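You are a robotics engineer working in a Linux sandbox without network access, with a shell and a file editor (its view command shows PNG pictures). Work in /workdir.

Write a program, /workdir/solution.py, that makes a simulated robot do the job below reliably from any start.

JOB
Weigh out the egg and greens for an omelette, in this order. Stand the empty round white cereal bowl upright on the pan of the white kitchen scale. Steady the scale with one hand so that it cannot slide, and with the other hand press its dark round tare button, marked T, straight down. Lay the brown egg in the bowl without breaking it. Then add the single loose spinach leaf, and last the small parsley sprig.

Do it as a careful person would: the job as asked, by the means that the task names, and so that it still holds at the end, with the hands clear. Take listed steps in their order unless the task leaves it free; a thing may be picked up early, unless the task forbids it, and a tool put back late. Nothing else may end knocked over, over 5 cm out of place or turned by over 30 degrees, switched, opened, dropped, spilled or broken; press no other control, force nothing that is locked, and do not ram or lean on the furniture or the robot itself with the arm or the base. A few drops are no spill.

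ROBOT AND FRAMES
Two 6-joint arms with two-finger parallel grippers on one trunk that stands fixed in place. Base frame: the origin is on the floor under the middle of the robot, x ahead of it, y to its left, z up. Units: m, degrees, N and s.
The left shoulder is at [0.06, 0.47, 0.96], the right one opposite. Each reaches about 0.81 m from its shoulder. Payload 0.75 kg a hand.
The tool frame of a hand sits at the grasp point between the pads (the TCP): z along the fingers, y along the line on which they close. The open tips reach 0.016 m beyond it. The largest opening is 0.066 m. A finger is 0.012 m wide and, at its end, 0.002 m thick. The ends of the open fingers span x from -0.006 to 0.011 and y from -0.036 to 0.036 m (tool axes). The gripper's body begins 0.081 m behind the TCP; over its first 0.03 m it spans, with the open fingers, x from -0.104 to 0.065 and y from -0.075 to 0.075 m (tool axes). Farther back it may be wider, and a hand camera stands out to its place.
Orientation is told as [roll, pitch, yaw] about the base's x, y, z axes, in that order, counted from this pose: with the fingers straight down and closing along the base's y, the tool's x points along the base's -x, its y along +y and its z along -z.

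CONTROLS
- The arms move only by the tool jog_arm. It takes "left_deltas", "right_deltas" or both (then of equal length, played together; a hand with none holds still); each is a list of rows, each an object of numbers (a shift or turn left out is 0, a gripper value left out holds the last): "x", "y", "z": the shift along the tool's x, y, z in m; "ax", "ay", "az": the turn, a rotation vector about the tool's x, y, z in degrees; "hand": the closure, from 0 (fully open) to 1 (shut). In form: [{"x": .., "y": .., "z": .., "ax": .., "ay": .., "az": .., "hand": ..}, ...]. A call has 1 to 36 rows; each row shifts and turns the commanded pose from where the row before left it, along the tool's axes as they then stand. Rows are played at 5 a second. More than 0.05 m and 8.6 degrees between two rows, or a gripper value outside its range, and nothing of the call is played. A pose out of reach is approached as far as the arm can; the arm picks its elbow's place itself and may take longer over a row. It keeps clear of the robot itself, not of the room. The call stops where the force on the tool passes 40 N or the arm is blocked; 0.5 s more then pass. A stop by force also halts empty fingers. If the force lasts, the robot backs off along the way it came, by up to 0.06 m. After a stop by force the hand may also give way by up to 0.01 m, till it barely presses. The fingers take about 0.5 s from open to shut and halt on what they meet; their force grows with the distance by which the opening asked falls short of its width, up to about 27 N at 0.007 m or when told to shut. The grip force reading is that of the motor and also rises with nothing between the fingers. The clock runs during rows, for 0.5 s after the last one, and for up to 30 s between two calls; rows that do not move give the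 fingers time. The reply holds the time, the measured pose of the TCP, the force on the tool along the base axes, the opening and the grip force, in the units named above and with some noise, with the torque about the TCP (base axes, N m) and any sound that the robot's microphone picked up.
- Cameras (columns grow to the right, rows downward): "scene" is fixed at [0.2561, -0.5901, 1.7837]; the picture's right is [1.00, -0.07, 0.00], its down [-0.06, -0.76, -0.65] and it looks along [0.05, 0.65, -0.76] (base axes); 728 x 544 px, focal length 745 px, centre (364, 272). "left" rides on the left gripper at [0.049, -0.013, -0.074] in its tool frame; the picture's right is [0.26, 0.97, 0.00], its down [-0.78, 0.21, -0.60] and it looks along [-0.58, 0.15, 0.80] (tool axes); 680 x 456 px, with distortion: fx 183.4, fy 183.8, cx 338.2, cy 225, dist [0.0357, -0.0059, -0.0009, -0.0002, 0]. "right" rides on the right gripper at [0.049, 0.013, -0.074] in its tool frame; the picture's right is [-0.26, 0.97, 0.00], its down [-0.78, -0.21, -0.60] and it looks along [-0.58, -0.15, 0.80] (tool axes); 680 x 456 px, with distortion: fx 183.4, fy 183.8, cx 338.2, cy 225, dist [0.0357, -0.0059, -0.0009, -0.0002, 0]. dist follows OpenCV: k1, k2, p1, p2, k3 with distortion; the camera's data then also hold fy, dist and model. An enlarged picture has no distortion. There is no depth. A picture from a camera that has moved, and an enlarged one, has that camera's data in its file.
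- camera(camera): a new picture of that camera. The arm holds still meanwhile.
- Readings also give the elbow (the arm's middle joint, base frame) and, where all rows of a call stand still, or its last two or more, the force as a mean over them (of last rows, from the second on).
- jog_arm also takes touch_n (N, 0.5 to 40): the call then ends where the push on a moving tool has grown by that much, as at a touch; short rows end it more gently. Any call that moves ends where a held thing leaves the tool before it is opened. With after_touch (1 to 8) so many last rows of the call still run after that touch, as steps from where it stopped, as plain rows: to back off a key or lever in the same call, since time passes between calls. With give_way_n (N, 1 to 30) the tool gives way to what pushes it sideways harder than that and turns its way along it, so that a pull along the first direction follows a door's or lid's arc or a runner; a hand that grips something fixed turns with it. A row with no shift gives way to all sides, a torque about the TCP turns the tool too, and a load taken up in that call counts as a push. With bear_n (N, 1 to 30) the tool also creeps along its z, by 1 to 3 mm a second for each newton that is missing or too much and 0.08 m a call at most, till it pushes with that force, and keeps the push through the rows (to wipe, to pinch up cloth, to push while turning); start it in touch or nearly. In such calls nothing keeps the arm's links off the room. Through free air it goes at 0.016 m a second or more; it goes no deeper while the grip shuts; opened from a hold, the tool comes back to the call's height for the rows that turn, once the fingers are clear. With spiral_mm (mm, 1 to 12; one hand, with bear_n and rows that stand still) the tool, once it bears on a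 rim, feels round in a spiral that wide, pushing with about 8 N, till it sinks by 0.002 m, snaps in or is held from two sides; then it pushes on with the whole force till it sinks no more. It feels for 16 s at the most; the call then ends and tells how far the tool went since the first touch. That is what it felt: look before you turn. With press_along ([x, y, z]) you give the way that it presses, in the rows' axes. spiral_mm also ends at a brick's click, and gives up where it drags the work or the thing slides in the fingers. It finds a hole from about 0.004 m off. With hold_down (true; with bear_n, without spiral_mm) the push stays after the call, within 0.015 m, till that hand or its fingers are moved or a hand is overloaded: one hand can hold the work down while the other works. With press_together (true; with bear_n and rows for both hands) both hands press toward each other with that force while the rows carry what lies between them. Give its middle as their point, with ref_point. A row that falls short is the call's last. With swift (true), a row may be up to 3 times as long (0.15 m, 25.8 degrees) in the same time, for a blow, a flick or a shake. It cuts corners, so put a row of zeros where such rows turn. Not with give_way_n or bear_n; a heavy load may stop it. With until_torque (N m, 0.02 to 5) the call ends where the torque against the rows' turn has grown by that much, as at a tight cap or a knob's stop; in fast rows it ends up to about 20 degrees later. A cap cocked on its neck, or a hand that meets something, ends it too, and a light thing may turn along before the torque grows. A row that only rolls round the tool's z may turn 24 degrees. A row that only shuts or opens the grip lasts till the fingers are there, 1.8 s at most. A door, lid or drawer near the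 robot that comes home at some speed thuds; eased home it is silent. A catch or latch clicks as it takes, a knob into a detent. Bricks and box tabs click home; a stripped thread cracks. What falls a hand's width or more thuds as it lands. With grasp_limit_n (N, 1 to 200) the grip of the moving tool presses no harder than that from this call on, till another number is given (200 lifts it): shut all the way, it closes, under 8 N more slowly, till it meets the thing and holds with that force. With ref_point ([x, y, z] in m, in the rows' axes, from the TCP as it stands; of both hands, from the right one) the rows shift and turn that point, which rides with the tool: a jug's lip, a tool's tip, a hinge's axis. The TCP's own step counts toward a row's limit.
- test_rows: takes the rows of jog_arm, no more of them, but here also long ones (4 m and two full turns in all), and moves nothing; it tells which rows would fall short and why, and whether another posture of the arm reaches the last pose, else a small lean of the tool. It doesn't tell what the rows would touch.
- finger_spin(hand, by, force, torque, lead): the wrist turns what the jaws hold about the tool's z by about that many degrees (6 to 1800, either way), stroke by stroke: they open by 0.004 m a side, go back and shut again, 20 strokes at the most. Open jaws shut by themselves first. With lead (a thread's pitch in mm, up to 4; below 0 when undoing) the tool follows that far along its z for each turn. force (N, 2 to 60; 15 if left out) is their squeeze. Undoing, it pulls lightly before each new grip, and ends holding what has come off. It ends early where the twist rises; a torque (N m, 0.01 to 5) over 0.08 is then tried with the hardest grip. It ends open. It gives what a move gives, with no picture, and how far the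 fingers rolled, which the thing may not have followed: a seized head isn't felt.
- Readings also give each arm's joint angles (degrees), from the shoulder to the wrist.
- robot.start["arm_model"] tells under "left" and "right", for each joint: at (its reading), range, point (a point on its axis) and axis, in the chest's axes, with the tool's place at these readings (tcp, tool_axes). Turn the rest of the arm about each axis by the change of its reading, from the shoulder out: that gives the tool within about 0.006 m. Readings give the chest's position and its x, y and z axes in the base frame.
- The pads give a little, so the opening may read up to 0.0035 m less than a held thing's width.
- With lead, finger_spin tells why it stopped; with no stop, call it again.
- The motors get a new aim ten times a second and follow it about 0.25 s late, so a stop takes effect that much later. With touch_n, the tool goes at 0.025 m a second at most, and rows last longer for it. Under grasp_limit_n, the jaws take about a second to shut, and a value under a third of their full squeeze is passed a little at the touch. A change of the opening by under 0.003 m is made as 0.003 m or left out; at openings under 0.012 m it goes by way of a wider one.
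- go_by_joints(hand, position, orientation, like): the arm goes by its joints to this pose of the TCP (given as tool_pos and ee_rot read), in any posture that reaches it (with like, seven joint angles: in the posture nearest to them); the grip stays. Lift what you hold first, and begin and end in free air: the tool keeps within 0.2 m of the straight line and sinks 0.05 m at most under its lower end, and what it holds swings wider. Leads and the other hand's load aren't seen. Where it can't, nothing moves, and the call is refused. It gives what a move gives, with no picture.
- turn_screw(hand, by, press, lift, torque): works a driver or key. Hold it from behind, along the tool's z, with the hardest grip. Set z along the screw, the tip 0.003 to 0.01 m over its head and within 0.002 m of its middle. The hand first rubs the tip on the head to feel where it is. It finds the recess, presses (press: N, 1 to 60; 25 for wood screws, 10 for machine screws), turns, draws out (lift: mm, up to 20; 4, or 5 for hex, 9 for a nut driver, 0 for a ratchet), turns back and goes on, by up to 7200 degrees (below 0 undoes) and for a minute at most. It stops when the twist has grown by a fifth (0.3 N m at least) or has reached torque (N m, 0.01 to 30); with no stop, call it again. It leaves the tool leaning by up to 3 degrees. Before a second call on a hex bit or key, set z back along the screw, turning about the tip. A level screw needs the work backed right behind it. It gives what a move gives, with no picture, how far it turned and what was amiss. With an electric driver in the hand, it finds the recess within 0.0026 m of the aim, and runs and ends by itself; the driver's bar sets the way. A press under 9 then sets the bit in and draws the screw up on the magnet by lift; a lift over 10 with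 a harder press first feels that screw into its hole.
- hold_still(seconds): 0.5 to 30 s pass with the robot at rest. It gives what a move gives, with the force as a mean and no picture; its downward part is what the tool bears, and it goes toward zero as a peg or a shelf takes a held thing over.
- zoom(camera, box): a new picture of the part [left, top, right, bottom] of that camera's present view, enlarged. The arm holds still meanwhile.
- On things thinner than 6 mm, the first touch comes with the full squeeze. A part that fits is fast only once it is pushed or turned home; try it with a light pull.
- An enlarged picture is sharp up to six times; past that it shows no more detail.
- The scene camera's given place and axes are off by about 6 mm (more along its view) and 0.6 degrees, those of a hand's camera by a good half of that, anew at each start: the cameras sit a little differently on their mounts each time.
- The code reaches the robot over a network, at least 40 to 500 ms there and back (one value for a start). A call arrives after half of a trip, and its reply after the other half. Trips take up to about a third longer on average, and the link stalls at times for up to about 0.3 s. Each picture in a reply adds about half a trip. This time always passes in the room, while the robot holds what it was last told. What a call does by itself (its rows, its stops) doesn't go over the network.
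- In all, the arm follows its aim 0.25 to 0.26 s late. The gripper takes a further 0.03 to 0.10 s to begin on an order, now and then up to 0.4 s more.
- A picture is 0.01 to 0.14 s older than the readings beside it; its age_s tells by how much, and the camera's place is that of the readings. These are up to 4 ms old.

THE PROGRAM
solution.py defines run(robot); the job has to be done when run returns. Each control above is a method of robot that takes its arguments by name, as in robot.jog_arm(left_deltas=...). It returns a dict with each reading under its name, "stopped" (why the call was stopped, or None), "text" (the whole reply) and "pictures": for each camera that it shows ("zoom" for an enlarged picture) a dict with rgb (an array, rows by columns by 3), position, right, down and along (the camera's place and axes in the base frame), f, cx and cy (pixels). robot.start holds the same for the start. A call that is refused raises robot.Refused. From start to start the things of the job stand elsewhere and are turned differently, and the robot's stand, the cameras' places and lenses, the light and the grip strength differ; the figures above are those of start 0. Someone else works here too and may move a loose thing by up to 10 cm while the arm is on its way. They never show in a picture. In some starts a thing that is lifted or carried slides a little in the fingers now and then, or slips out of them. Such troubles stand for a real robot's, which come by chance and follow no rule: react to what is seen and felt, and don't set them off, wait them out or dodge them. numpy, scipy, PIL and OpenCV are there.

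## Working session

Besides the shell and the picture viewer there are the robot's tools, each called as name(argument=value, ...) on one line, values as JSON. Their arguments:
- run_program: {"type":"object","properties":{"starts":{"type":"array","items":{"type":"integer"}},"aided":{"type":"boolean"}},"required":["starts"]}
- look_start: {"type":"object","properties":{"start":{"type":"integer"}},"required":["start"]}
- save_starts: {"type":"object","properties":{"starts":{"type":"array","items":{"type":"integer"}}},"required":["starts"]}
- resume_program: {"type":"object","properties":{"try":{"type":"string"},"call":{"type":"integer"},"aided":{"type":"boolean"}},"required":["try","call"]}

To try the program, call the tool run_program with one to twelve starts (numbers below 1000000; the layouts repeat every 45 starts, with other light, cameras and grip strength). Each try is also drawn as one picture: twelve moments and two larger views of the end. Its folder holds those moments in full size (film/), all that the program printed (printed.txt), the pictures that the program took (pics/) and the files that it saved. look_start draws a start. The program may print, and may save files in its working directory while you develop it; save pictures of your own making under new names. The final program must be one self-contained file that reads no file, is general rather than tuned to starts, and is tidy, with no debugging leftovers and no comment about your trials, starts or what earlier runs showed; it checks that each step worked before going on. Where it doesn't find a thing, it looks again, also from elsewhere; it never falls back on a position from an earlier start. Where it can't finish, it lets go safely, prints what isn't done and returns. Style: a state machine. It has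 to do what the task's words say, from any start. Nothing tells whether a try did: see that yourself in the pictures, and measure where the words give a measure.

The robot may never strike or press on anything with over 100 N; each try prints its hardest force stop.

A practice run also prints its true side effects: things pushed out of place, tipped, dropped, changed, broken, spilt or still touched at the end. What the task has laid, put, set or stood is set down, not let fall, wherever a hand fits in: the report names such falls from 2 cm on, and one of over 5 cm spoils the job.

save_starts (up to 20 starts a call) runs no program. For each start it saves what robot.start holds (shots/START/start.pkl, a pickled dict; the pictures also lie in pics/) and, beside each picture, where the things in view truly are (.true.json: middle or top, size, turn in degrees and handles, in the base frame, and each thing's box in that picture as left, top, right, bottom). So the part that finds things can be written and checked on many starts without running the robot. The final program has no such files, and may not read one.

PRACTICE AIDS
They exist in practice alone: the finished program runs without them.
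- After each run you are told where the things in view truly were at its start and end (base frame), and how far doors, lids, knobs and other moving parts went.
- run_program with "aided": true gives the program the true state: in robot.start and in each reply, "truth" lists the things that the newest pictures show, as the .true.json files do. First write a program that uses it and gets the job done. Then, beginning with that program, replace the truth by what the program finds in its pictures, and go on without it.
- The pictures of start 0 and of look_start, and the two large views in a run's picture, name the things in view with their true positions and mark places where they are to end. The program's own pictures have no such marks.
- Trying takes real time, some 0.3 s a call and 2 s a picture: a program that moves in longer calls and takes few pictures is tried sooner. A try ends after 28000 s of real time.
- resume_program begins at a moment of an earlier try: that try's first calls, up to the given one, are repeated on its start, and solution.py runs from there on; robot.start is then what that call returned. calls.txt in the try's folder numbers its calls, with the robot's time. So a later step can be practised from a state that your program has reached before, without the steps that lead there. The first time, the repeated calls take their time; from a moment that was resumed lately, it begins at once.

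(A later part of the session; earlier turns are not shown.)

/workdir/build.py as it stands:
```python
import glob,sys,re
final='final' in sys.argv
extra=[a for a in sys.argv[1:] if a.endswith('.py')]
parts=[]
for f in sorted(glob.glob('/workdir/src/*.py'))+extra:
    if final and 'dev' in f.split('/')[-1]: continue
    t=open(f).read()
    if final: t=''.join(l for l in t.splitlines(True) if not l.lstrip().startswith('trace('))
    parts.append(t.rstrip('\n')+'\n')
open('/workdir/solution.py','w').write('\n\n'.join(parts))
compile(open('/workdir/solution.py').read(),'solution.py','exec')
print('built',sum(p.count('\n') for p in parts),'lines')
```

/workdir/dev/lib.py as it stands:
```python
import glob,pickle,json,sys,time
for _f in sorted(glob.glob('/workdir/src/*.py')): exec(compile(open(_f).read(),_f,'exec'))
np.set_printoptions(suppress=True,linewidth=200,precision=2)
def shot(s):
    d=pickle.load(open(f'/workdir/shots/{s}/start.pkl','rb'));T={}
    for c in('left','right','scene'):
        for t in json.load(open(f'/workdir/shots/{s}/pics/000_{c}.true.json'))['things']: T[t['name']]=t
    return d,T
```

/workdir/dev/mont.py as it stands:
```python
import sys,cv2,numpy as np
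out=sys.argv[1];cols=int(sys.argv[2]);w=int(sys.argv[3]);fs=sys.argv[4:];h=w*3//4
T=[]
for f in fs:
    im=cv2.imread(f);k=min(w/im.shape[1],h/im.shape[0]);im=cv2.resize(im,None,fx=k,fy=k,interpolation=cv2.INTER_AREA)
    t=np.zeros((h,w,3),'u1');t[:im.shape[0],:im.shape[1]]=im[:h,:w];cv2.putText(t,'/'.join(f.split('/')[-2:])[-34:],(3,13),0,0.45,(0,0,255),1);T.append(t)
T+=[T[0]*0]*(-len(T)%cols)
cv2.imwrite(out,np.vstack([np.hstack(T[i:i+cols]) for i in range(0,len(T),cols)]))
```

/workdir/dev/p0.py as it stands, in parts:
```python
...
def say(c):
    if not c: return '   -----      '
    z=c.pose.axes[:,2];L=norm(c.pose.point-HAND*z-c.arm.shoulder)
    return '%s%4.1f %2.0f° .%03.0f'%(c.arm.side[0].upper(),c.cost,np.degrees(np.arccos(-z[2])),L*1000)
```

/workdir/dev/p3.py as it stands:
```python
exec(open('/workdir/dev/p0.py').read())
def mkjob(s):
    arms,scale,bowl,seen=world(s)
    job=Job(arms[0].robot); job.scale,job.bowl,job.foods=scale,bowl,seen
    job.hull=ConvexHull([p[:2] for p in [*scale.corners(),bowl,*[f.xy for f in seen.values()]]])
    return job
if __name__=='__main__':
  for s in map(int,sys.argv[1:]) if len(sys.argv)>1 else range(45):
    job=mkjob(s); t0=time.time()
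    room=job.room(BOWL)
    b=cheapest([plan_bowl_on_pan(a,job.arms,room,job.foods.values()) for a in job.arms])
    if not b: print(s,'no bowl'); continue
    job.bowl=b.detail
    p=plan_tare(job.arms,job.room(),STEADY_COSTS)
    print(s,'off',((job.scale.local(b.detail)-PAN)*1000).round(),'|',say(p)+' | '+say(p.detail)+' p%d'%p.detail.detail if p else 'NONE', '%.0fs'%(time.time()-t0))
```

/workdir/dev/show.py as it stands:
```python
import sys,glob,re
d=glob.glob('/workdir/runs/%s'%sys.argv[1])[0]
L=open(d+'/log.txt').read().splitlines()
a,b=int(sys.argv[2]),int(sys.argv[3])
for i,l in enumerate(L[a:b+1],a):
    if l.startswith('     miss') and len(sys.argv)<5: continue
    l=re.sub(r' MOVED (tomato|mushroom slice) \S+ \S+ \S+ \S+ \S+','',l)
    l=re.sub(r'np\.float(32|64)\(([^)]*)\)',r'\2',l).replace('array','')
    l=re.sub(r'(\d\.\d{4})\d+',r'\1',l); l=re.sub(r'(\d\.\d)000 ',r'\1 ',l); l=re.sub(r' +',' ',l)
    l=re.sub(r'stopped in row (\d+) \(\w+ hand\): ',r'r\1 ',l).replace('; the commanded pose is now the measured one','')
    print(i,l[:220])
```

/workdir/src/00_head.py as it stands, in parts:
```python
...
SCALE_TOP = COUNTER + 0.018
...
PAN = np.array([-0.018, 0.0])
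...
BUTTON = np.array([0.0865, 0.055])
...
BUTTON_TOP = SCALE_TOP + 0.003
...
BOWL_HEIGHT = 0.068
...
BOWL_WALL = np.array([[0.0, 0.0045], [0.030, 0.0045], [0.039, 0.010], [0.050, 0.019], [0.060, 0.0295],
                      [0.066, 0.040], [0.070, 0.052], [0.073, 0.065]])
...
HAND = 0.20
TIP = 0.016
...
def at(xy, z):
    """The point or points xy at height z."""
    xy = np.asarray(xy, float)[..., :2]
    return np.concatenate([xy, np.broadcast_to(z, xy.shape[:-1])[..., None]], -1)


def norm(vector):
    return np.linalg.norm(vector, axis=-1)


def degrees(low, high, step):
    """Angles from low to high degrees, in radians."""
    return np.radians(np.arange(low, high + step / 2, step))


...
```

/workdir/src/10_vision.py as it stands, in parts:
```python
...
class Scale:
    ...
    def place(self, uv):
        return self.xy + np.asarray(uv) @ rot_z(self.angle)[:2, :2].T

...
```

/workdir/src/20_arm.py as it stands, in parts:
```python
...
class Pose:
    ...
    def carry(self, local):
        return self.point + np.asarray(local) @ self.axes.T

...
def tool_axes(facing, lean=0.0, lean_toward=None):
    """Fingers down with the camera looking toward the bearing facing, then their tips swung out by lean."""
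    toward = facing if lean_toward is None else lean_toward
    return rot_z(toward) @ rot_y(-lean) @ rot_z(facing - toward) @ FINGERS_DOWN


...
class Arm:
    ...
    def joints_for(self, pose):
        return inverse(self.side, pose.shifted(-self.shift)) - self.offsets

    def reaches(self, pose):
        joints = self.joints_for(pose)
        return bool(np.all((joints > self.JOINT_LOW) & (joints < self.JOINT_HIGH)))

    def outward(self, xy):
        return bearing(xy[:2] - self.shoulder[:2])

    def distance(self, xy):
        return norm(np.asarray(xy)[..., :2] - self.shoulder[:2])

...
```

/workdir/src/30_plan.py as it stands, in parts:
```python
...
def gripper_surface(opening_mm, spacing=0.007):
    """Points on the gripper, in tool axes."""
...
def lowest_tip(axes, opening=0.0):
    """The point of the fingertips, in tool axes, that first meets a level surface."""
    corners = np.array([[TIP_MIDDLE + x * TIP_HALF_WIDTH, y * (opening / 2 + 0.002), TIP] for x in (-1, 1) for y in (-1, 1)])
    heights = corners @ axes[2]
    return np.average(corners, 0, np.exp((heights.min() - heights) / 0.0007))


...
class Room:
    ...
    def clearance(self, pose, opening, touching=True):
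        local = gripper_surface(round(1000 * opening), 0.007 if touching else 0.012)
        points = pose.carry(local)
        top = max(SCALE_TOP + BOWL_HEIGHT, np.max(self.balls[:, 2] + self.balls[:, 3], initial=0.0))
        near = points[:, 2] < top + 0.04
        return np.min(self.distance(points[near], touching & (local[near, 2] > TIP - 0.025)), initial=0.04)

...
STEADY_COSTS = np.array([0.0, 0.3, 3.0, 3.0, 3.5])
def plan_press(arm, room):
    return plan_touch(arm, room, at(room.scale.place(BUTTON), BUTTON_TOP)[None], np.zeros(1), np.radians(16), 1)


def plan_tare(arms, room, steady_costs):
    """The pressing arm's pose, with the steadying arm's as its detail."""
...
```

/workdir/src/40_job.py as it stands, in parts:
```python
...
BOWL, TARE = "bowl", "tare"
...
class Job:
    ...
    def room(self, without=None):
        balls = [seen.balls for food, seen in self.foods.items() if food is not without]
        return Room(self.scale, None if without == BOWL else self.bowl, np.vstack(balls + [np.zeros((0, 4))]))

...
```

View /tmp/m.png

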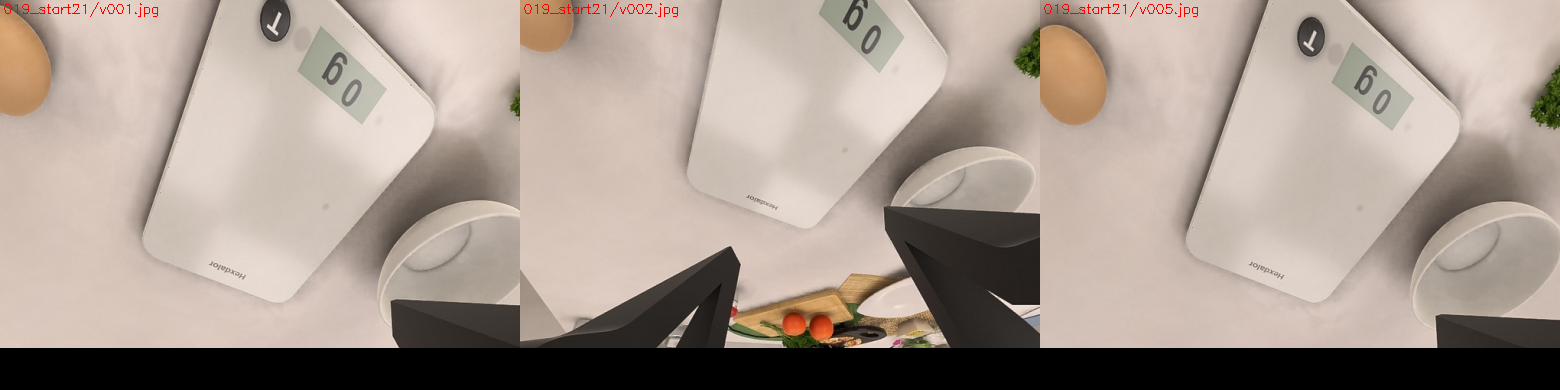

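```bash
cd /workdir && python3 dev/show.py 019_start17 30 90 | cut -c1-190; python3 dev/show.py 019_start15 292 345 | cut -c1-190
```

```text
30 calibrate left 3.3509 [ 1.8 -0.9 0.9 -4.8 -1.2 -1.9] [-8.535 1.5056]
31  jog left 27.4 16 [0.3102 0.4637 1.1485] L 0.467 F 15 8.6 o 0.0660 | [0.419, -0.101, 0.904] tilt 10
33  jog right 31.3 16 [ 0.4198 -0.1077 1.054 ] L 0.569 F 21 -7.1 o 0.0660 | [0.419, -0.101, 0.904] tilt 10
35  look right v005
36 food spinach leaf (([ 0.417 , -0.1065]), 106, 0.055, 0.041, True, 0.9)
37  jog right 34.5 10 [ 0.4166 -0.1002 0.9909] L 0.543 F 11 1.6 o 0.0660 | [0.419, -0.101, 0.904] tilt 10
39  look right v006
40 food spinach leaf (([ 0.4157, -0.1064]), 109, 0.057, 0.041, True, 0.9)
41  jog right 37.7 3 [ 0.4144 -0.1058 0.9661] L 0.540 F 3 2.9 o 0.0630 | [0.419, -0.101, 0.904] tilt 10
43  jog right 39.3 4 [ 0.4164 -0.1018 0.9426] L 0.542 F 18 -2.3 o 0.0630 | [0.419, -0.101, 0.904] tilt 10
45  jog right 40.6 3 [ 0.4138 -0.1043 0.9287] L 0.542 F 14 -1.5 o 0.0630 | [0.419, -0.101, 0.904] tilt 10
47  jog right 41.6 1 [ 0.4139 -0.1045 0.9252] L 0.542 F 8 2.5 o 0.0630 | [0.419, -0.101, 0.904] tilt 10
48  jog right 42.5 1 [ 0.4138 -0.1047 0.923 ] L 0.542 F 7 6.3 o 0.0630 | [0.419, -0.101, 0.904] tilt 10
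49  jog right 43.5 1 [ 0.4133 -0.1052 0.9179] L 0.542 F 5 3.0 o 0.0630 | [0.419, -0.101, 0.904] tilt 10
50  jog right 44.4 1 [ 0.4133 -0.1053 0.9174] L 0.541 F 17 2.5 o 0.0630 | [0.419, -0.101, 0.904] tilt 10
51  jog right 45.6 1 [ 0.4133 -0.1053 0.9174] L 0.542 F 10 5.5 o 0.0629 | [0.419, -0.101, 0.904] tilt 10
52  jog right 48.1 1 [ 0.4132 -0.1059 0.9176] L 0.542 F 1 0.3 o 0.0397 | [0.416, -0.102, 0.904] tilt 10
53  jog right 49.1 1 [ 0.4132 -0.1059 0.9176] L 0.542 F 6 -2.1 o 0.0397 | [0.416, -0.102, 0.904] tilt 10
54  jog right 50.0 1 [ 0.4136 -0.1056 0.9177] L 0.541 F 15 2.4 o 0.0397 | [0.417, -0.102, 0.904] tilt 10
55  jog right 51.0 1 [ 0.4133 -0.106 0.9178] L 0.542 F 7 -4.1 o 0.0397 | [0.417, -0.102, 0.904] tilt 10
56  jog right 52.0 1 [ 0.4136 -0.1057 0.918 ] L 0.542 F 11 -0.9 o 0.0397 | [0.417, -0.102, 0.904] tilt 10
57  jog right 54.8 4 [ 0.4149 -0.1047 0.9308] L 0.542 F 16 -1.1 o 0.0397 | [0.418, -0.101, 0.917] tilt 10
59  jog right 58.4 8 [ 0.456 -0.1505 0.9933] L 0.541 F 22 4.1 o 0.0397 | [0.46, -0.146, 0.98] tilt 12
61  jog right 62.1 8 [ 0.4165 -0.1057 0.9335] L 0.542 F 16 -2.5 o 0.0397 | [0.42, -0.102, 0.92] tilt 11
63  jog right 64.5 8 [ 0.3684 -0.0641 0.9886] L 0.542 F 7 -6.8 o 0.0397 | [0.373, -0.059, 0.975] tilt 16
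65  jog right 68.1 8 [ 0.4145 -0.1034 0.9313] L 0.543 F 18 -2.6 o 0.0397 | [0.418, -0.1, 0.918] tilt 11
67 RESULT spin 1.5 stage 9 touch -0.6 open 39.7->39.7 tilts 10 [10, 10, 12, 16, 11] right cost 0.1 lean 0 L 0.534 roll
68  jog right 70.4 1 [ 0.4151 -0.1026 0.9303] L 0.542 F 6 5.0 o 0.0397 | [0.419, -0.099, 0.917] tilt 11
69  jog right 71.3 1 [ 0.4149 -0.1031 0.925 ] L 0.542 F 5 2.0 o 0.0397 | [0.418, -0.099, 0.911] tilt 10
70  jog right 72.3 1 [ 0.415 -0.1033 0.9241] L 0.542 F 7 5.3 o 0.0397 | [0.418, -0.099, 0.911] tilt 10
71  jog right 73.7 2 [ 0.4148 -0.1035 0.9232] L 0.542 F 4 4.4 o 0.0597 | [0.418, -0.098, 0.904] tilt 10
72  jog right 75.8 7 [ 0.4152 -0.103 0.9852] L 0.541 F 10 -4.4 o 0.0597 | [0.418, -0.098, 0.904] tilt 10
74  jog right 77.0 2 [ 0.4147 -0.1046 0.9918] L 0.541 F 7 -7.2 o 0.0657 | [0.418, -0.098, 0.904] tilt 10
76  look right v007
77 food spinach leaf (([ 0.415 , -0.1033]), 110, 0.057, 0.041, True, 0.9)
78  jog right 80.0 3 [ 0.4159 -0.0994 0.9673] L 0.544 F 22 -4.3 o 0.0617 | [0.418, -0.098, 0.904] tilt 10 MOVED kitchen scale [0.388, 0.057, 0.909]->[0.396, 0.059, 0.909]
80  jog right 81.8 5 [ 0.4156 -0.0988 0.9439] L 0.543 F 5 2.9 o 0.0617 | [0.418, -0.098, 0.904] tilt 10 MOVED kitchen scale [0.396, 0.059, 0.909]->[0.467, 0.074, 0.909]
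82  jog right 83.2 3 [ 0.4139 -0.1006 0.9295] L 0.544 F 21 -3.5 o 0.0617 | [0.418, -0.098, 0.904] tilt 10
84  jog right 84.1 1 [ 0.4139 -0.1006 0.9267] L 0.544 F 11 0.0 o 0.0617 | [0.418, -0.098, 0.904] tilt 10
85  jog right 85.2 1 [ 0.4142 -0.1009 0.9229] L 0.544 F 14 -0.6 o 0.0617 | [0.418, -0.098, 0.904] tilt 10
86  jog right 86.2 1 [ 0.414 -0.1013 0.9194] L 0.544 F 8 1.9 o 0.0617 | [0.418, -0.098, 0.904] tilt 10
87  jog right 87.1 1 [ 0.4142 -0.1012 0.9174] L 0.545 F 20 0.9 o 0.0615 | [0.418, -0.098, 0.904] tilt 10
88  jog right 88.1 1 [ 0.4144 -0.1011 0.9173] L 0.545 F 13 7.7 o 0.0612 | [0.418, -0.098, 0.904] tilt 10
89  jog right 89.0 1 [ 0.4144 -0.1011 0.9174] L 0.545 F 17 8.1 o 0.0613 | [0.418, -0.098, 0.904] tilt 10
90  jog right 90.0 1 [ 0.4143 -0.1011 0.9174] L 0.545 F 4 1.1 o 0.0614 | [0.418, -0.098, 0.904] tilt 10
292  jog left 284.2 4 [0.3314 0.1265 0.9921] L 0.476 F 21 3.5 o 0.0661 | [0.327, 0.107, 0.921] tilt 21
294  look left v014
295 food parsley sprig (([0.3266, 0.1311]), 144, 0.072, 0.033, True, 0.9)
296  jog left 286.8 3 [0.3318 0.1323 0.9683] L 0.470 F 9 7.7 o 0.0599 | [0.327, 0.107, 0.921] tilt 21
298  jog left 288.1 4 [0.332 0.1319 0.948 ] L 0.473 F 19 -4.2 o 0.0599 | [0.327, 0.107, 0.921] tilt 21
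300  jog left 289.3 3 [0.3312 0.1319 0.9345] L 0.471 F 6 5.7 o 0.0599 | [0.327, 0.107, 0.921] tilt 21
302  jog left 290.5 3 [0.3307 0.1343 0.921 ] L 0.471 F 6 2.4 o 0.0599 | [0.327, 0.107, 0.921] tilt 21
304  jog left 293.3 2 [0.3312 0.1353 0.9198] L 0.471 F 4 3.1 o 0.0330 | [0.328, 0.109, 0.921] tilt 21
305  jog left 294.1 1 [0.3312 0.1353 0.9198] L 0.471 F 3 1.6 o 0.0330 | [0.328, 0.109, 0.921] tilt 21
306  jog left 296.5 4 [0.3313 0.1346 0.9363] L 0.471 F 10 -5.0 o 0.0330 | [0.328, 0.109, 0.938] tilt 20
308  jog left 300.0 8 [0.2949 0.1082 0.9914] L 0.470 F 2 -0.3 o 0.0162 STOP r7 the held thing left the tool | [0.362, 0.143, 0.907] tilt 153 MOVED parsley sprig [0.328, 0.109, 0.938]->[0.362
309 RESULT pars 3 stage 1 touch -1.0 open 33.0->16.2 tilts 21 [21, 20] left cost 0.0 lean 0 L 0.462 roll 
310  jog left 302.0 7 [0.3284 0.1308 0.9385] L 0.473 F 19 4.4 o 0.0 | [0.363, 0.143, 0.906] tilt 152
312  jog left 302.8 1 [0.329 0.1311 0.9379] L 0.473 F 20 6.6 o 0.0 | [0.363, 0.143, 0.906] tilt 152
313  jog left 303.6 1 [0.3293 0.131 0.9376] L 0.473 F 22 10.3 o 0.0 | [0.363, 0.143, 0.906] tilt 152
314  jog left 305.8 2 [0.3283 0.1283 0.9408] L 0.474 F 8 5.4 o 0.0521 | [0.364, 0.147, 0.906] tilt 136
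315  jog left 307.8 7 [0.3311 0.1337 0.9924] L 0.473 F 9 -8.2 o 0.0526 | [0.362, 0.143, 0.907] tilt 153
317  jog left 309.2 4 [0.3392 0.114 1.0493] L 0.546 F 25 -10.4 o 0.0655 | [0.362, 0.143, 0.907] tilt 153
319  look left v015
320 food parsley sprig (([0.3357, 0.1468]), 96, 0.072, 0.034, True, 0.9)
321  jog left 311.5 6 [0.3327 0.1432 1.0041] L 0.467 F 20 3.9 o 0.0655 | [0.362, 0.143, 0.907] tilt 153
323  look left v016
324 food parsley sprig (([0.3335, 0.1491]), 96, 0.068, 0.035, True, 0.9)
325  jog left 314.3 4 [0.3316 0.1466 0.9631] L 0.460 F 9 7.6 o 0.0557 | [0.362, 0.143, 0.907] tilt 153
327  jog left 315.5 3 [0.329 0.1449 0.9488] L 0.462 F 19 -4.5 o 0.0557 | [0.362, 0.143, 0.907] tilt 153
329  jog left 316.6 3 [0.3321 0.1437 0.9353] L 0.462 F 7 6.2 o 0.0557 | [0.362, 0.143, 0.907] tilt 153
331  jog left 317.8 3 [0.3286 0.1491 0.9187] L 0.461 F 4 3.1 o 0.0557 | [0.362, 0.143, 0.907] tilt 153
333  jog left 320.4 2 [0.3281 0.15 0.9174] L 0.460 F 6 3.0 o 0.0333 | [0.361, 0.144, 0.908] tilt 156
334  jog left 321.2 1 [0.328 0.15 0.9173] L 0.460 F 5 2.3 o 0.0333 | [0.361, 0.144, 0.909] tilt 156
335  jog left 323.6 4 [0.3295 0.1488 0.9366] L 0.461 F 18 -0.1 o 0.0333 | [0.363, 0.143, 0.929] tilt 158
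337  jog left 327.0 8 [0.2859 0.12 0.9963] L 0.458 F 18 1.8 o 0.0333 | [0.318, 0.125, 0.99] tilt 156
339  jog left 330.2 8 [0.3146 0.1303 0.9712] L 0.463 F 3 -0.7 o 0.0143 STOP r5 the held thing left the tool | [0.337, 0.138, 0.931] tilt 136
340 RESULT pars 4.5 stage 2 touch -3.3 open 33.3->14.3 tilts 153 [156, 158, 156] left cost 0.0 lean 0 L 0.452 roll 
341  jog left 331.6 4 [0.3294 0.1493 0.9408] L 0.461 F 16 15.0 o 0.0 | [0.353, 0.131, 0.903] tilt 123
343  jog left 332.4 1 [0.3314 0.1518 0.9392] L 0.460 F 15 14.6 o 0.0 | [0.353, 0.131, 0.903] tilt 116
344  jog left 333.1 1 [0.3313 0.1517 0.9389] L 0.461 F 20 20.2 o 0.0 | [0.353, 0.131, 0.903] tilt 115
345  jog left 334.5 2 [0.3394 0.1569 0.941 ] L 0.461 F 26 24.4 o 0.0515 | [0.346, 0.131, 0.92] tilt 131
```

```bash
cd /workdir && python3 build.py && cat dev/p0.py | head -50 && python3 dev/p3.py 31 20 23 11 30 33 41 && python3 dev/mont.py /tmp/m.png 2 728 shots/31/pics/000_scene.png shots/20/pics/000_scene.png
```

```text
built 1813 lines
exec(open('/workdir/dev/lib.py').read())
TRACE_FILE=''
class R: pass
def world(s):
    d,T=shot(s);r=R();r.start=d
    v=View(d['pictures']['scene'])
    scale=Scale(np.array(T['kitchen scale']['centre'][:2]),np.radians(T['kitchen scale']['yaw']-90))
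    off=scale.xy-find_scale(v,WORK_AREA)[0].xy
    seen={}
    for f in FOODS:
        g=find_food(v,f,WORK_AREA);seen[f]=g.moved(g.xy+off,0,COUNTER)
    return (Arm(r,'left'),Arm(r,'right')),scale,at(T['cereal bowl']['centre'],COUNTER),seen
def say(c):
    if not c: return '   -----      '
    z=c.pose.axes[:,2];L=norm(c.pose.point-HAND*z-c.arm.shoulder)
    return '%s%4.1f %2.0f° .%03.0f'%(c.arm.side[0].upper(),c.cost,np.degrees(np.arccos(-z[2])),L*1000)
31 off [-10.  -5.] | NONE 5s
20 off [-20. -10.] | L15.3 56° .586 | R 1.1 24° .565 p1 12s
23 off [-11.  -3.] | R11.5 20° .591 | L 4.6 32° .498 p2 21s
11 off [-9. -6.] | L 9.0 40° .569 | R 1.7 40° .557 p0 11s
30 off [ 0. -0.] | L 9.7 40° .574 | R 2.8 48° .570 p1 14s
33 off [-9.  6.] | L 9.1 36° .573 | R 3.3 56° .568 p1 6s
41 off [-8. -7.] | L 7.6 36° .580 | R 1.0 32° .568 p0 12s
```

View /tmp/m.png

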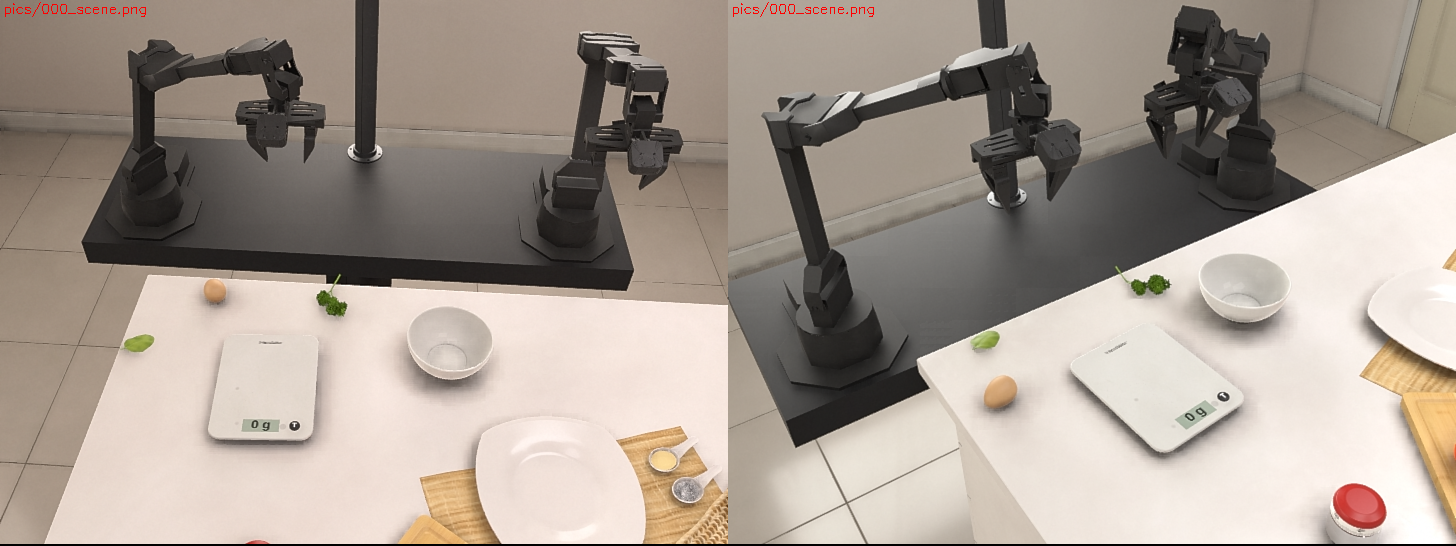

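```bash
cd /workdir && cat > dev/p4.py <<'EOF'
exec(open('/workdir/dev/p3.py').read().split("if __name__")[0])
for s in map(int,sys.argv[1:]):
    job=mkjob(s); room=job.room(BOWL); sc=job.scale
    print(s,sc,'button',sc.place(BUTTON),[round(a.distance(sc.place(BUTTON)),3) for a in job.arms])
    for off in [(0,0),(-.011,0),(-.022,0),(-.033,0),(0,-.022),(0,-.033),(0,.022),(0,.033),(-.023,-.023),(-.023,.023),(.023,-.023),(-.033,-.033),(-.033,.033)]:
        foot=at(sc.place(PAN+off),SCALE_TOP); r=replace(room,bowl=foot)
        ps=[plan_press(a,r) for a in job.arms]
        t=plan_tare(job.arms,r,STEADY_COSTS)
        print(off,[say(p) for p in ps],'tare',say(t),say(t.detail)+' p%d'%t.detail.detail if t else '')
EOF
python3 dev/p4.py 31 20
```

```text
31 Scale(xy=array([ 0.59, -0.12]), angle=np.float64(0.05235987755982989)) button [ 0.68 -0.06] [np.float64(0.814), np.float64(0.741)]
(0, 0) ['   -----      ', '   -----      '] tare    -----       
(-0.011, 0) ['   -----      ', '   -----      '] tare    -----       
(-0.022, 0) ['   -----      ', '   -----      '] tare    -----       
(-0.033, 0) ['   -----      ', '   -----      '] tare    -----       
(0, -0.022) ['   -----      ', '   -----      '] tare    -----       
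(0, -0.033) ['   -----      ', '   -----      '] tare    -----       
(0, 0.022) ['   -----      ', '   -----      '] tare    -----       
(0, 0.033) ['   -----      ', '   -----      '] tare    -----       
(-0.023, -0.023) ['   -----      ', '   -----      '] tare    -----       
(-0.023, 0.023) ['   -----      ', '   -----      '] tare    -----       
(0.023, -0.023) ['   -----      ', '   -----      '] tare    -----       
(-0.033, -0.033) ['   -----      ', '   -----      '] tare    -----       
(-0.033, 0.033) ['   -----      ', '   -----      '] tare    -----       
20 Scale(xy=array([ 0.49, -0.13]), angle=np.float64(0.06981317007977318)) button [ 0.57 -0.07] [np.float64(0.746), np.float64(0.652)]
(0, 0) ['L14.8 56° .585', '   -----      '] tare L16.0 56° .585 R 1.3 16° .564 p0
(-0.011, 0) ['L14.6 56° .583', '   -----      '] tare L15.7 56° .583 R 1.2 32° .521 p0
(-0.022, 0) ['L14.5 56° .583', 'R10.2 28° .590'] tare L15.4 56° .583 R 1.0 24° .546 p0
(-0.033, 0) ['L14.2 56° .586', 'R12.5 32° .593'] tare L15.0 56° .586 R 0.7 24° .546 p0
(0, -0.022) ['L13.4 52° .588', '   -----      '] tare L14.7 52° .588 R 1.3 32° .563 p0
(0, -0.033) ['L12.7 52° .585', '   -----      '] tare L14.7 52° .585 R 2.0 40° .551 p0
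(0, 0.022) ['   -----      ', '   -----      '] tare    -----       
(0, 0.033) ['   -----      ', '   -----      '] tare    -----       
(-0.023, -0.023) ['L12.7 52° .585', 'R 9.7 32° .578'] tare R13.8 32° .578 L 4.1 32° .561 p2
(-0.023, 0.023) ['L19.2 56° .587', 'R11.9 32° .593'] tare L19.7 56° .587 R 0.5 16° .567 p0
(0.023, -0.023) ['L13.4 52° .588', '   -----      '] tare L16.6 52° .588 R 3.2  8° .508 p2
(-0.033, -0.033) ['L12.7 52° .585', 'R12.2 32° .593'] tare L13.8 52° .585 R 1.1 16° .564 p0
(-0.033, 0.033) ['   -----      ', 'R 8.3 24° .592'] tare    -----       
```

```bash
cd /workdir && cat > dev/p5.py <<'EOF'
exec(open('/workdir/dev/p3.py').read().split("if __name__")[0])
from scipy.optimize import differential_evolution
job=mkjob(int(sys.argv[1])); room=job.room(BOWL); sc=job.scale; arm=job.arms[1]
B=at(sc.place(BUTTON),BUTTON_TOP)
def make(x,opening):
    lean,sw,spin,ou,ov=x
    o=arm.outward(B); axes=tool_axes(o+sw+spin,lean,o+sw)
    pose=Pose(B-axes@lowest_tip(axes,opening),axes)
    return pose,replace(room,bowl=at(sc.place(PAN+[ou,ov]),SCALE_TOP),floor=SCALE_TOP)
def f(x,opening,Lmax):
    pose,r=make(x,opening); L=norm(pose.point-HAND*pose.axes[:,2]-arm.shoulder)
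    return -r.clearance(pose,opening)+3*max(L-Lmax,0)+(0 if arm.reaches(pose) else 0.01)
for opening in (0,0.066):
  for Lmax in (0.59,0.598):
    for lim in (0.028,0.040):
      res=differential_evolution(f,[(0.5,1.3),(-1,1),(-2.5,2.5),(-lim,lim),(-lim,lim)],args=(opening,Lmax),maxiter=60,popsize=14,seed=1,polish=False)
      pose,r=make(res.x,opening)
      print(opening,Lmax,lim,'clear %.1f'%(-res.fun*1000),np.degrees(res.x[:3]).round(),(res.x[3:]*1000).round(),np.degrees(arm.joints_for(pose)).round(),flush=True)
EOF
time python3 dev/p5.py 31; python3 - <<'EOF'
import json
for s in (31,76):
    d=json.load(open(f'/workdir/shots/{s}/pics/000_scene.true.json')); d=d if isinstance(d,list) else d['things']
    print([(t['name'],t.get('centre'),t.get('yaw')) for t in d if t['name'] in('kitchen scale','cereal bowl','egg','spinach leaf','parsley sprig','square dinner plate')])
EOF
```

```text
0 0.59 0.028 clear -2.9 [ 52.   8. -60.] [-24.  23.] [31. 54. 42. 16. 33. 40.]
0 0.59 0.04 clear -2.4 [ 50.  -1. -40.] [-37. -23.] [34. 55. 39. -2. 36. 42.]
0 0.598 0.028 clear -2.5 [ 49.  13. -48.] [-9.  6.] [30. 59. 30. 19. 44. 22.]
0 0.598 0.04 clear -2.8 [54. -0. 34.] [-36. -39.] [ 34.  52.  46.  -1.  28. -33.]
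0.066 0.59 0.028 clear -2.5 [ 60.  24. -50.] [-16.  26.] [28. 56. 39. 45. 38. -4.]
0.066 0.59 0.04 clear -2.6 [67. 27. 93.] [-29. -33.] [  26.   56.   41.   60.   37. -163.]
0.066 0.598 0.028 clear -2.6 [ 62.  27. -73.] [-20.  24.] [26. 60. 30. 47. 43. 17.]
0.066 0.598 0.04 clear -2.5 [ 56. -14. -20.] [-35. -36.] [ 40.  60.  30. -28.  39.  55.]
[('cereal bowl', [0.512, 0.19, 0.934], -84.0), ('kitchen scale', [0.594, -0.12, 0.909], 93.0), ('egg', [0.382, -0.253, 0.919], -66.0), ('spinach leaf', [0.512, -0.369, 0.904], 134.0), ('parsley sprig', [0.375, -0.017, 0.921], 148.0)]
[('cereal bowl', [0.512, 0.19, 0.934], -84.0), ('kitchen scale', [0.594, -0.12, 0.909], 93.0), ('egg', [0.382, -0.253, 0.919], -66.0), ('spinach leaf', [0.512, -0.369, 0.904], 134.0), ('parsley sprig', [0.375, -0.017, 0.921], 148.0)]
real	0m27.085s
user	0m26.722s
sys	0m0.192s
```

```bash
cd /workdir && python3 - <<'EOF'
s=open('dev/p5.py').read()
s=s.replace("    return -r.clearance(pose,opening)+3*max(L-Lmax,0)+(0 if arm.reaches(pose) else 0.01)",
"""    loc=gripper_surface(round(1000*opening),0.007); P=pose.carry(loc); d=r.distance(P,loc[:,2]>TIP-0.025)
    off=P-r.bowl; rad=norm(off[:,:2]); inside=np.minimum(np.interp(off[:,2],BOWL_WALL[1:,1],BOWL_WALL[1:,0])-rad,BOWL_HEIGHT-off[:,2])
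    return np.sum(np.maximum(0.008-d,0)**2)*10+np.sum(np.maximum(inside,0)**2)*PEN+3*max(L-Lmax,0)+(0 if arm.reaches(pose) else 0.01)""")
s=s.replace("'clear %.1f'%(-res.fun*1000)","PEN,'clear %.1f f %.4f'%(r.clearance(pose,opening)*1000,res.fun)").replace("for lim in (0.028,0.040):","for lim,PEN in ((0.04,0),(0.04,5)):").replace("maxiter=60,popsize=14","maxiter=120,popsize=25")
open('dev/p5.py','w').write(s)
EOF
time python3 dev/p5.py 31
```

```text
0 0.59 0.04 0 clear -2.6 f 0.0170 [56. 23. -2.] [-40.  40.] [ 27.  57.  38.  40.  40. -48.]
0 0.59 0.04 5 clear -3.1 f 0.0394 [ 55. -20.  32.] [-40. -40.] [ 40.  57.  38. -36.  39.  13.]
0 0.598 0.04 0 clear -2.9 f 0.0118 [54. 24. -7.] [-40.  40.] [ 27.  60.  30.  36.  46. -40.]
0 0.598 0.04 5 clear -3.1 f 0.0289 [ 56. -26.  38.] [-40. -40.] [ 41.  61.  30. -39.  46.  12.]
0.066 0.59 0.04 0 clear -2.9 f 0.0159 [ 57.  13. -54.] [-29.  39.] [31. 55. 38. 24. 34. 25.]
0.066 0.59 0.04 5 clear -2.9 f 0.0252 [54. -9. -4.] [-40. -40.] [ 39.  56.  38. -22.  35.  31.]
0.066 0.598 0.04 0 clear 4.6 f 0.0009 [61. 26. 95.] [-40.  40.] [  27.   60.   30.   44.   43. -147.]
0.066 0.598 0.04 5 clear -2.9 f 0.0192 [51. -9. -4.] [-40. -40.] [ 39.  59.  30. -17.  41.  26.]
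real	1m17.641s
user	1m17.146s
sys	0m0.216s
```

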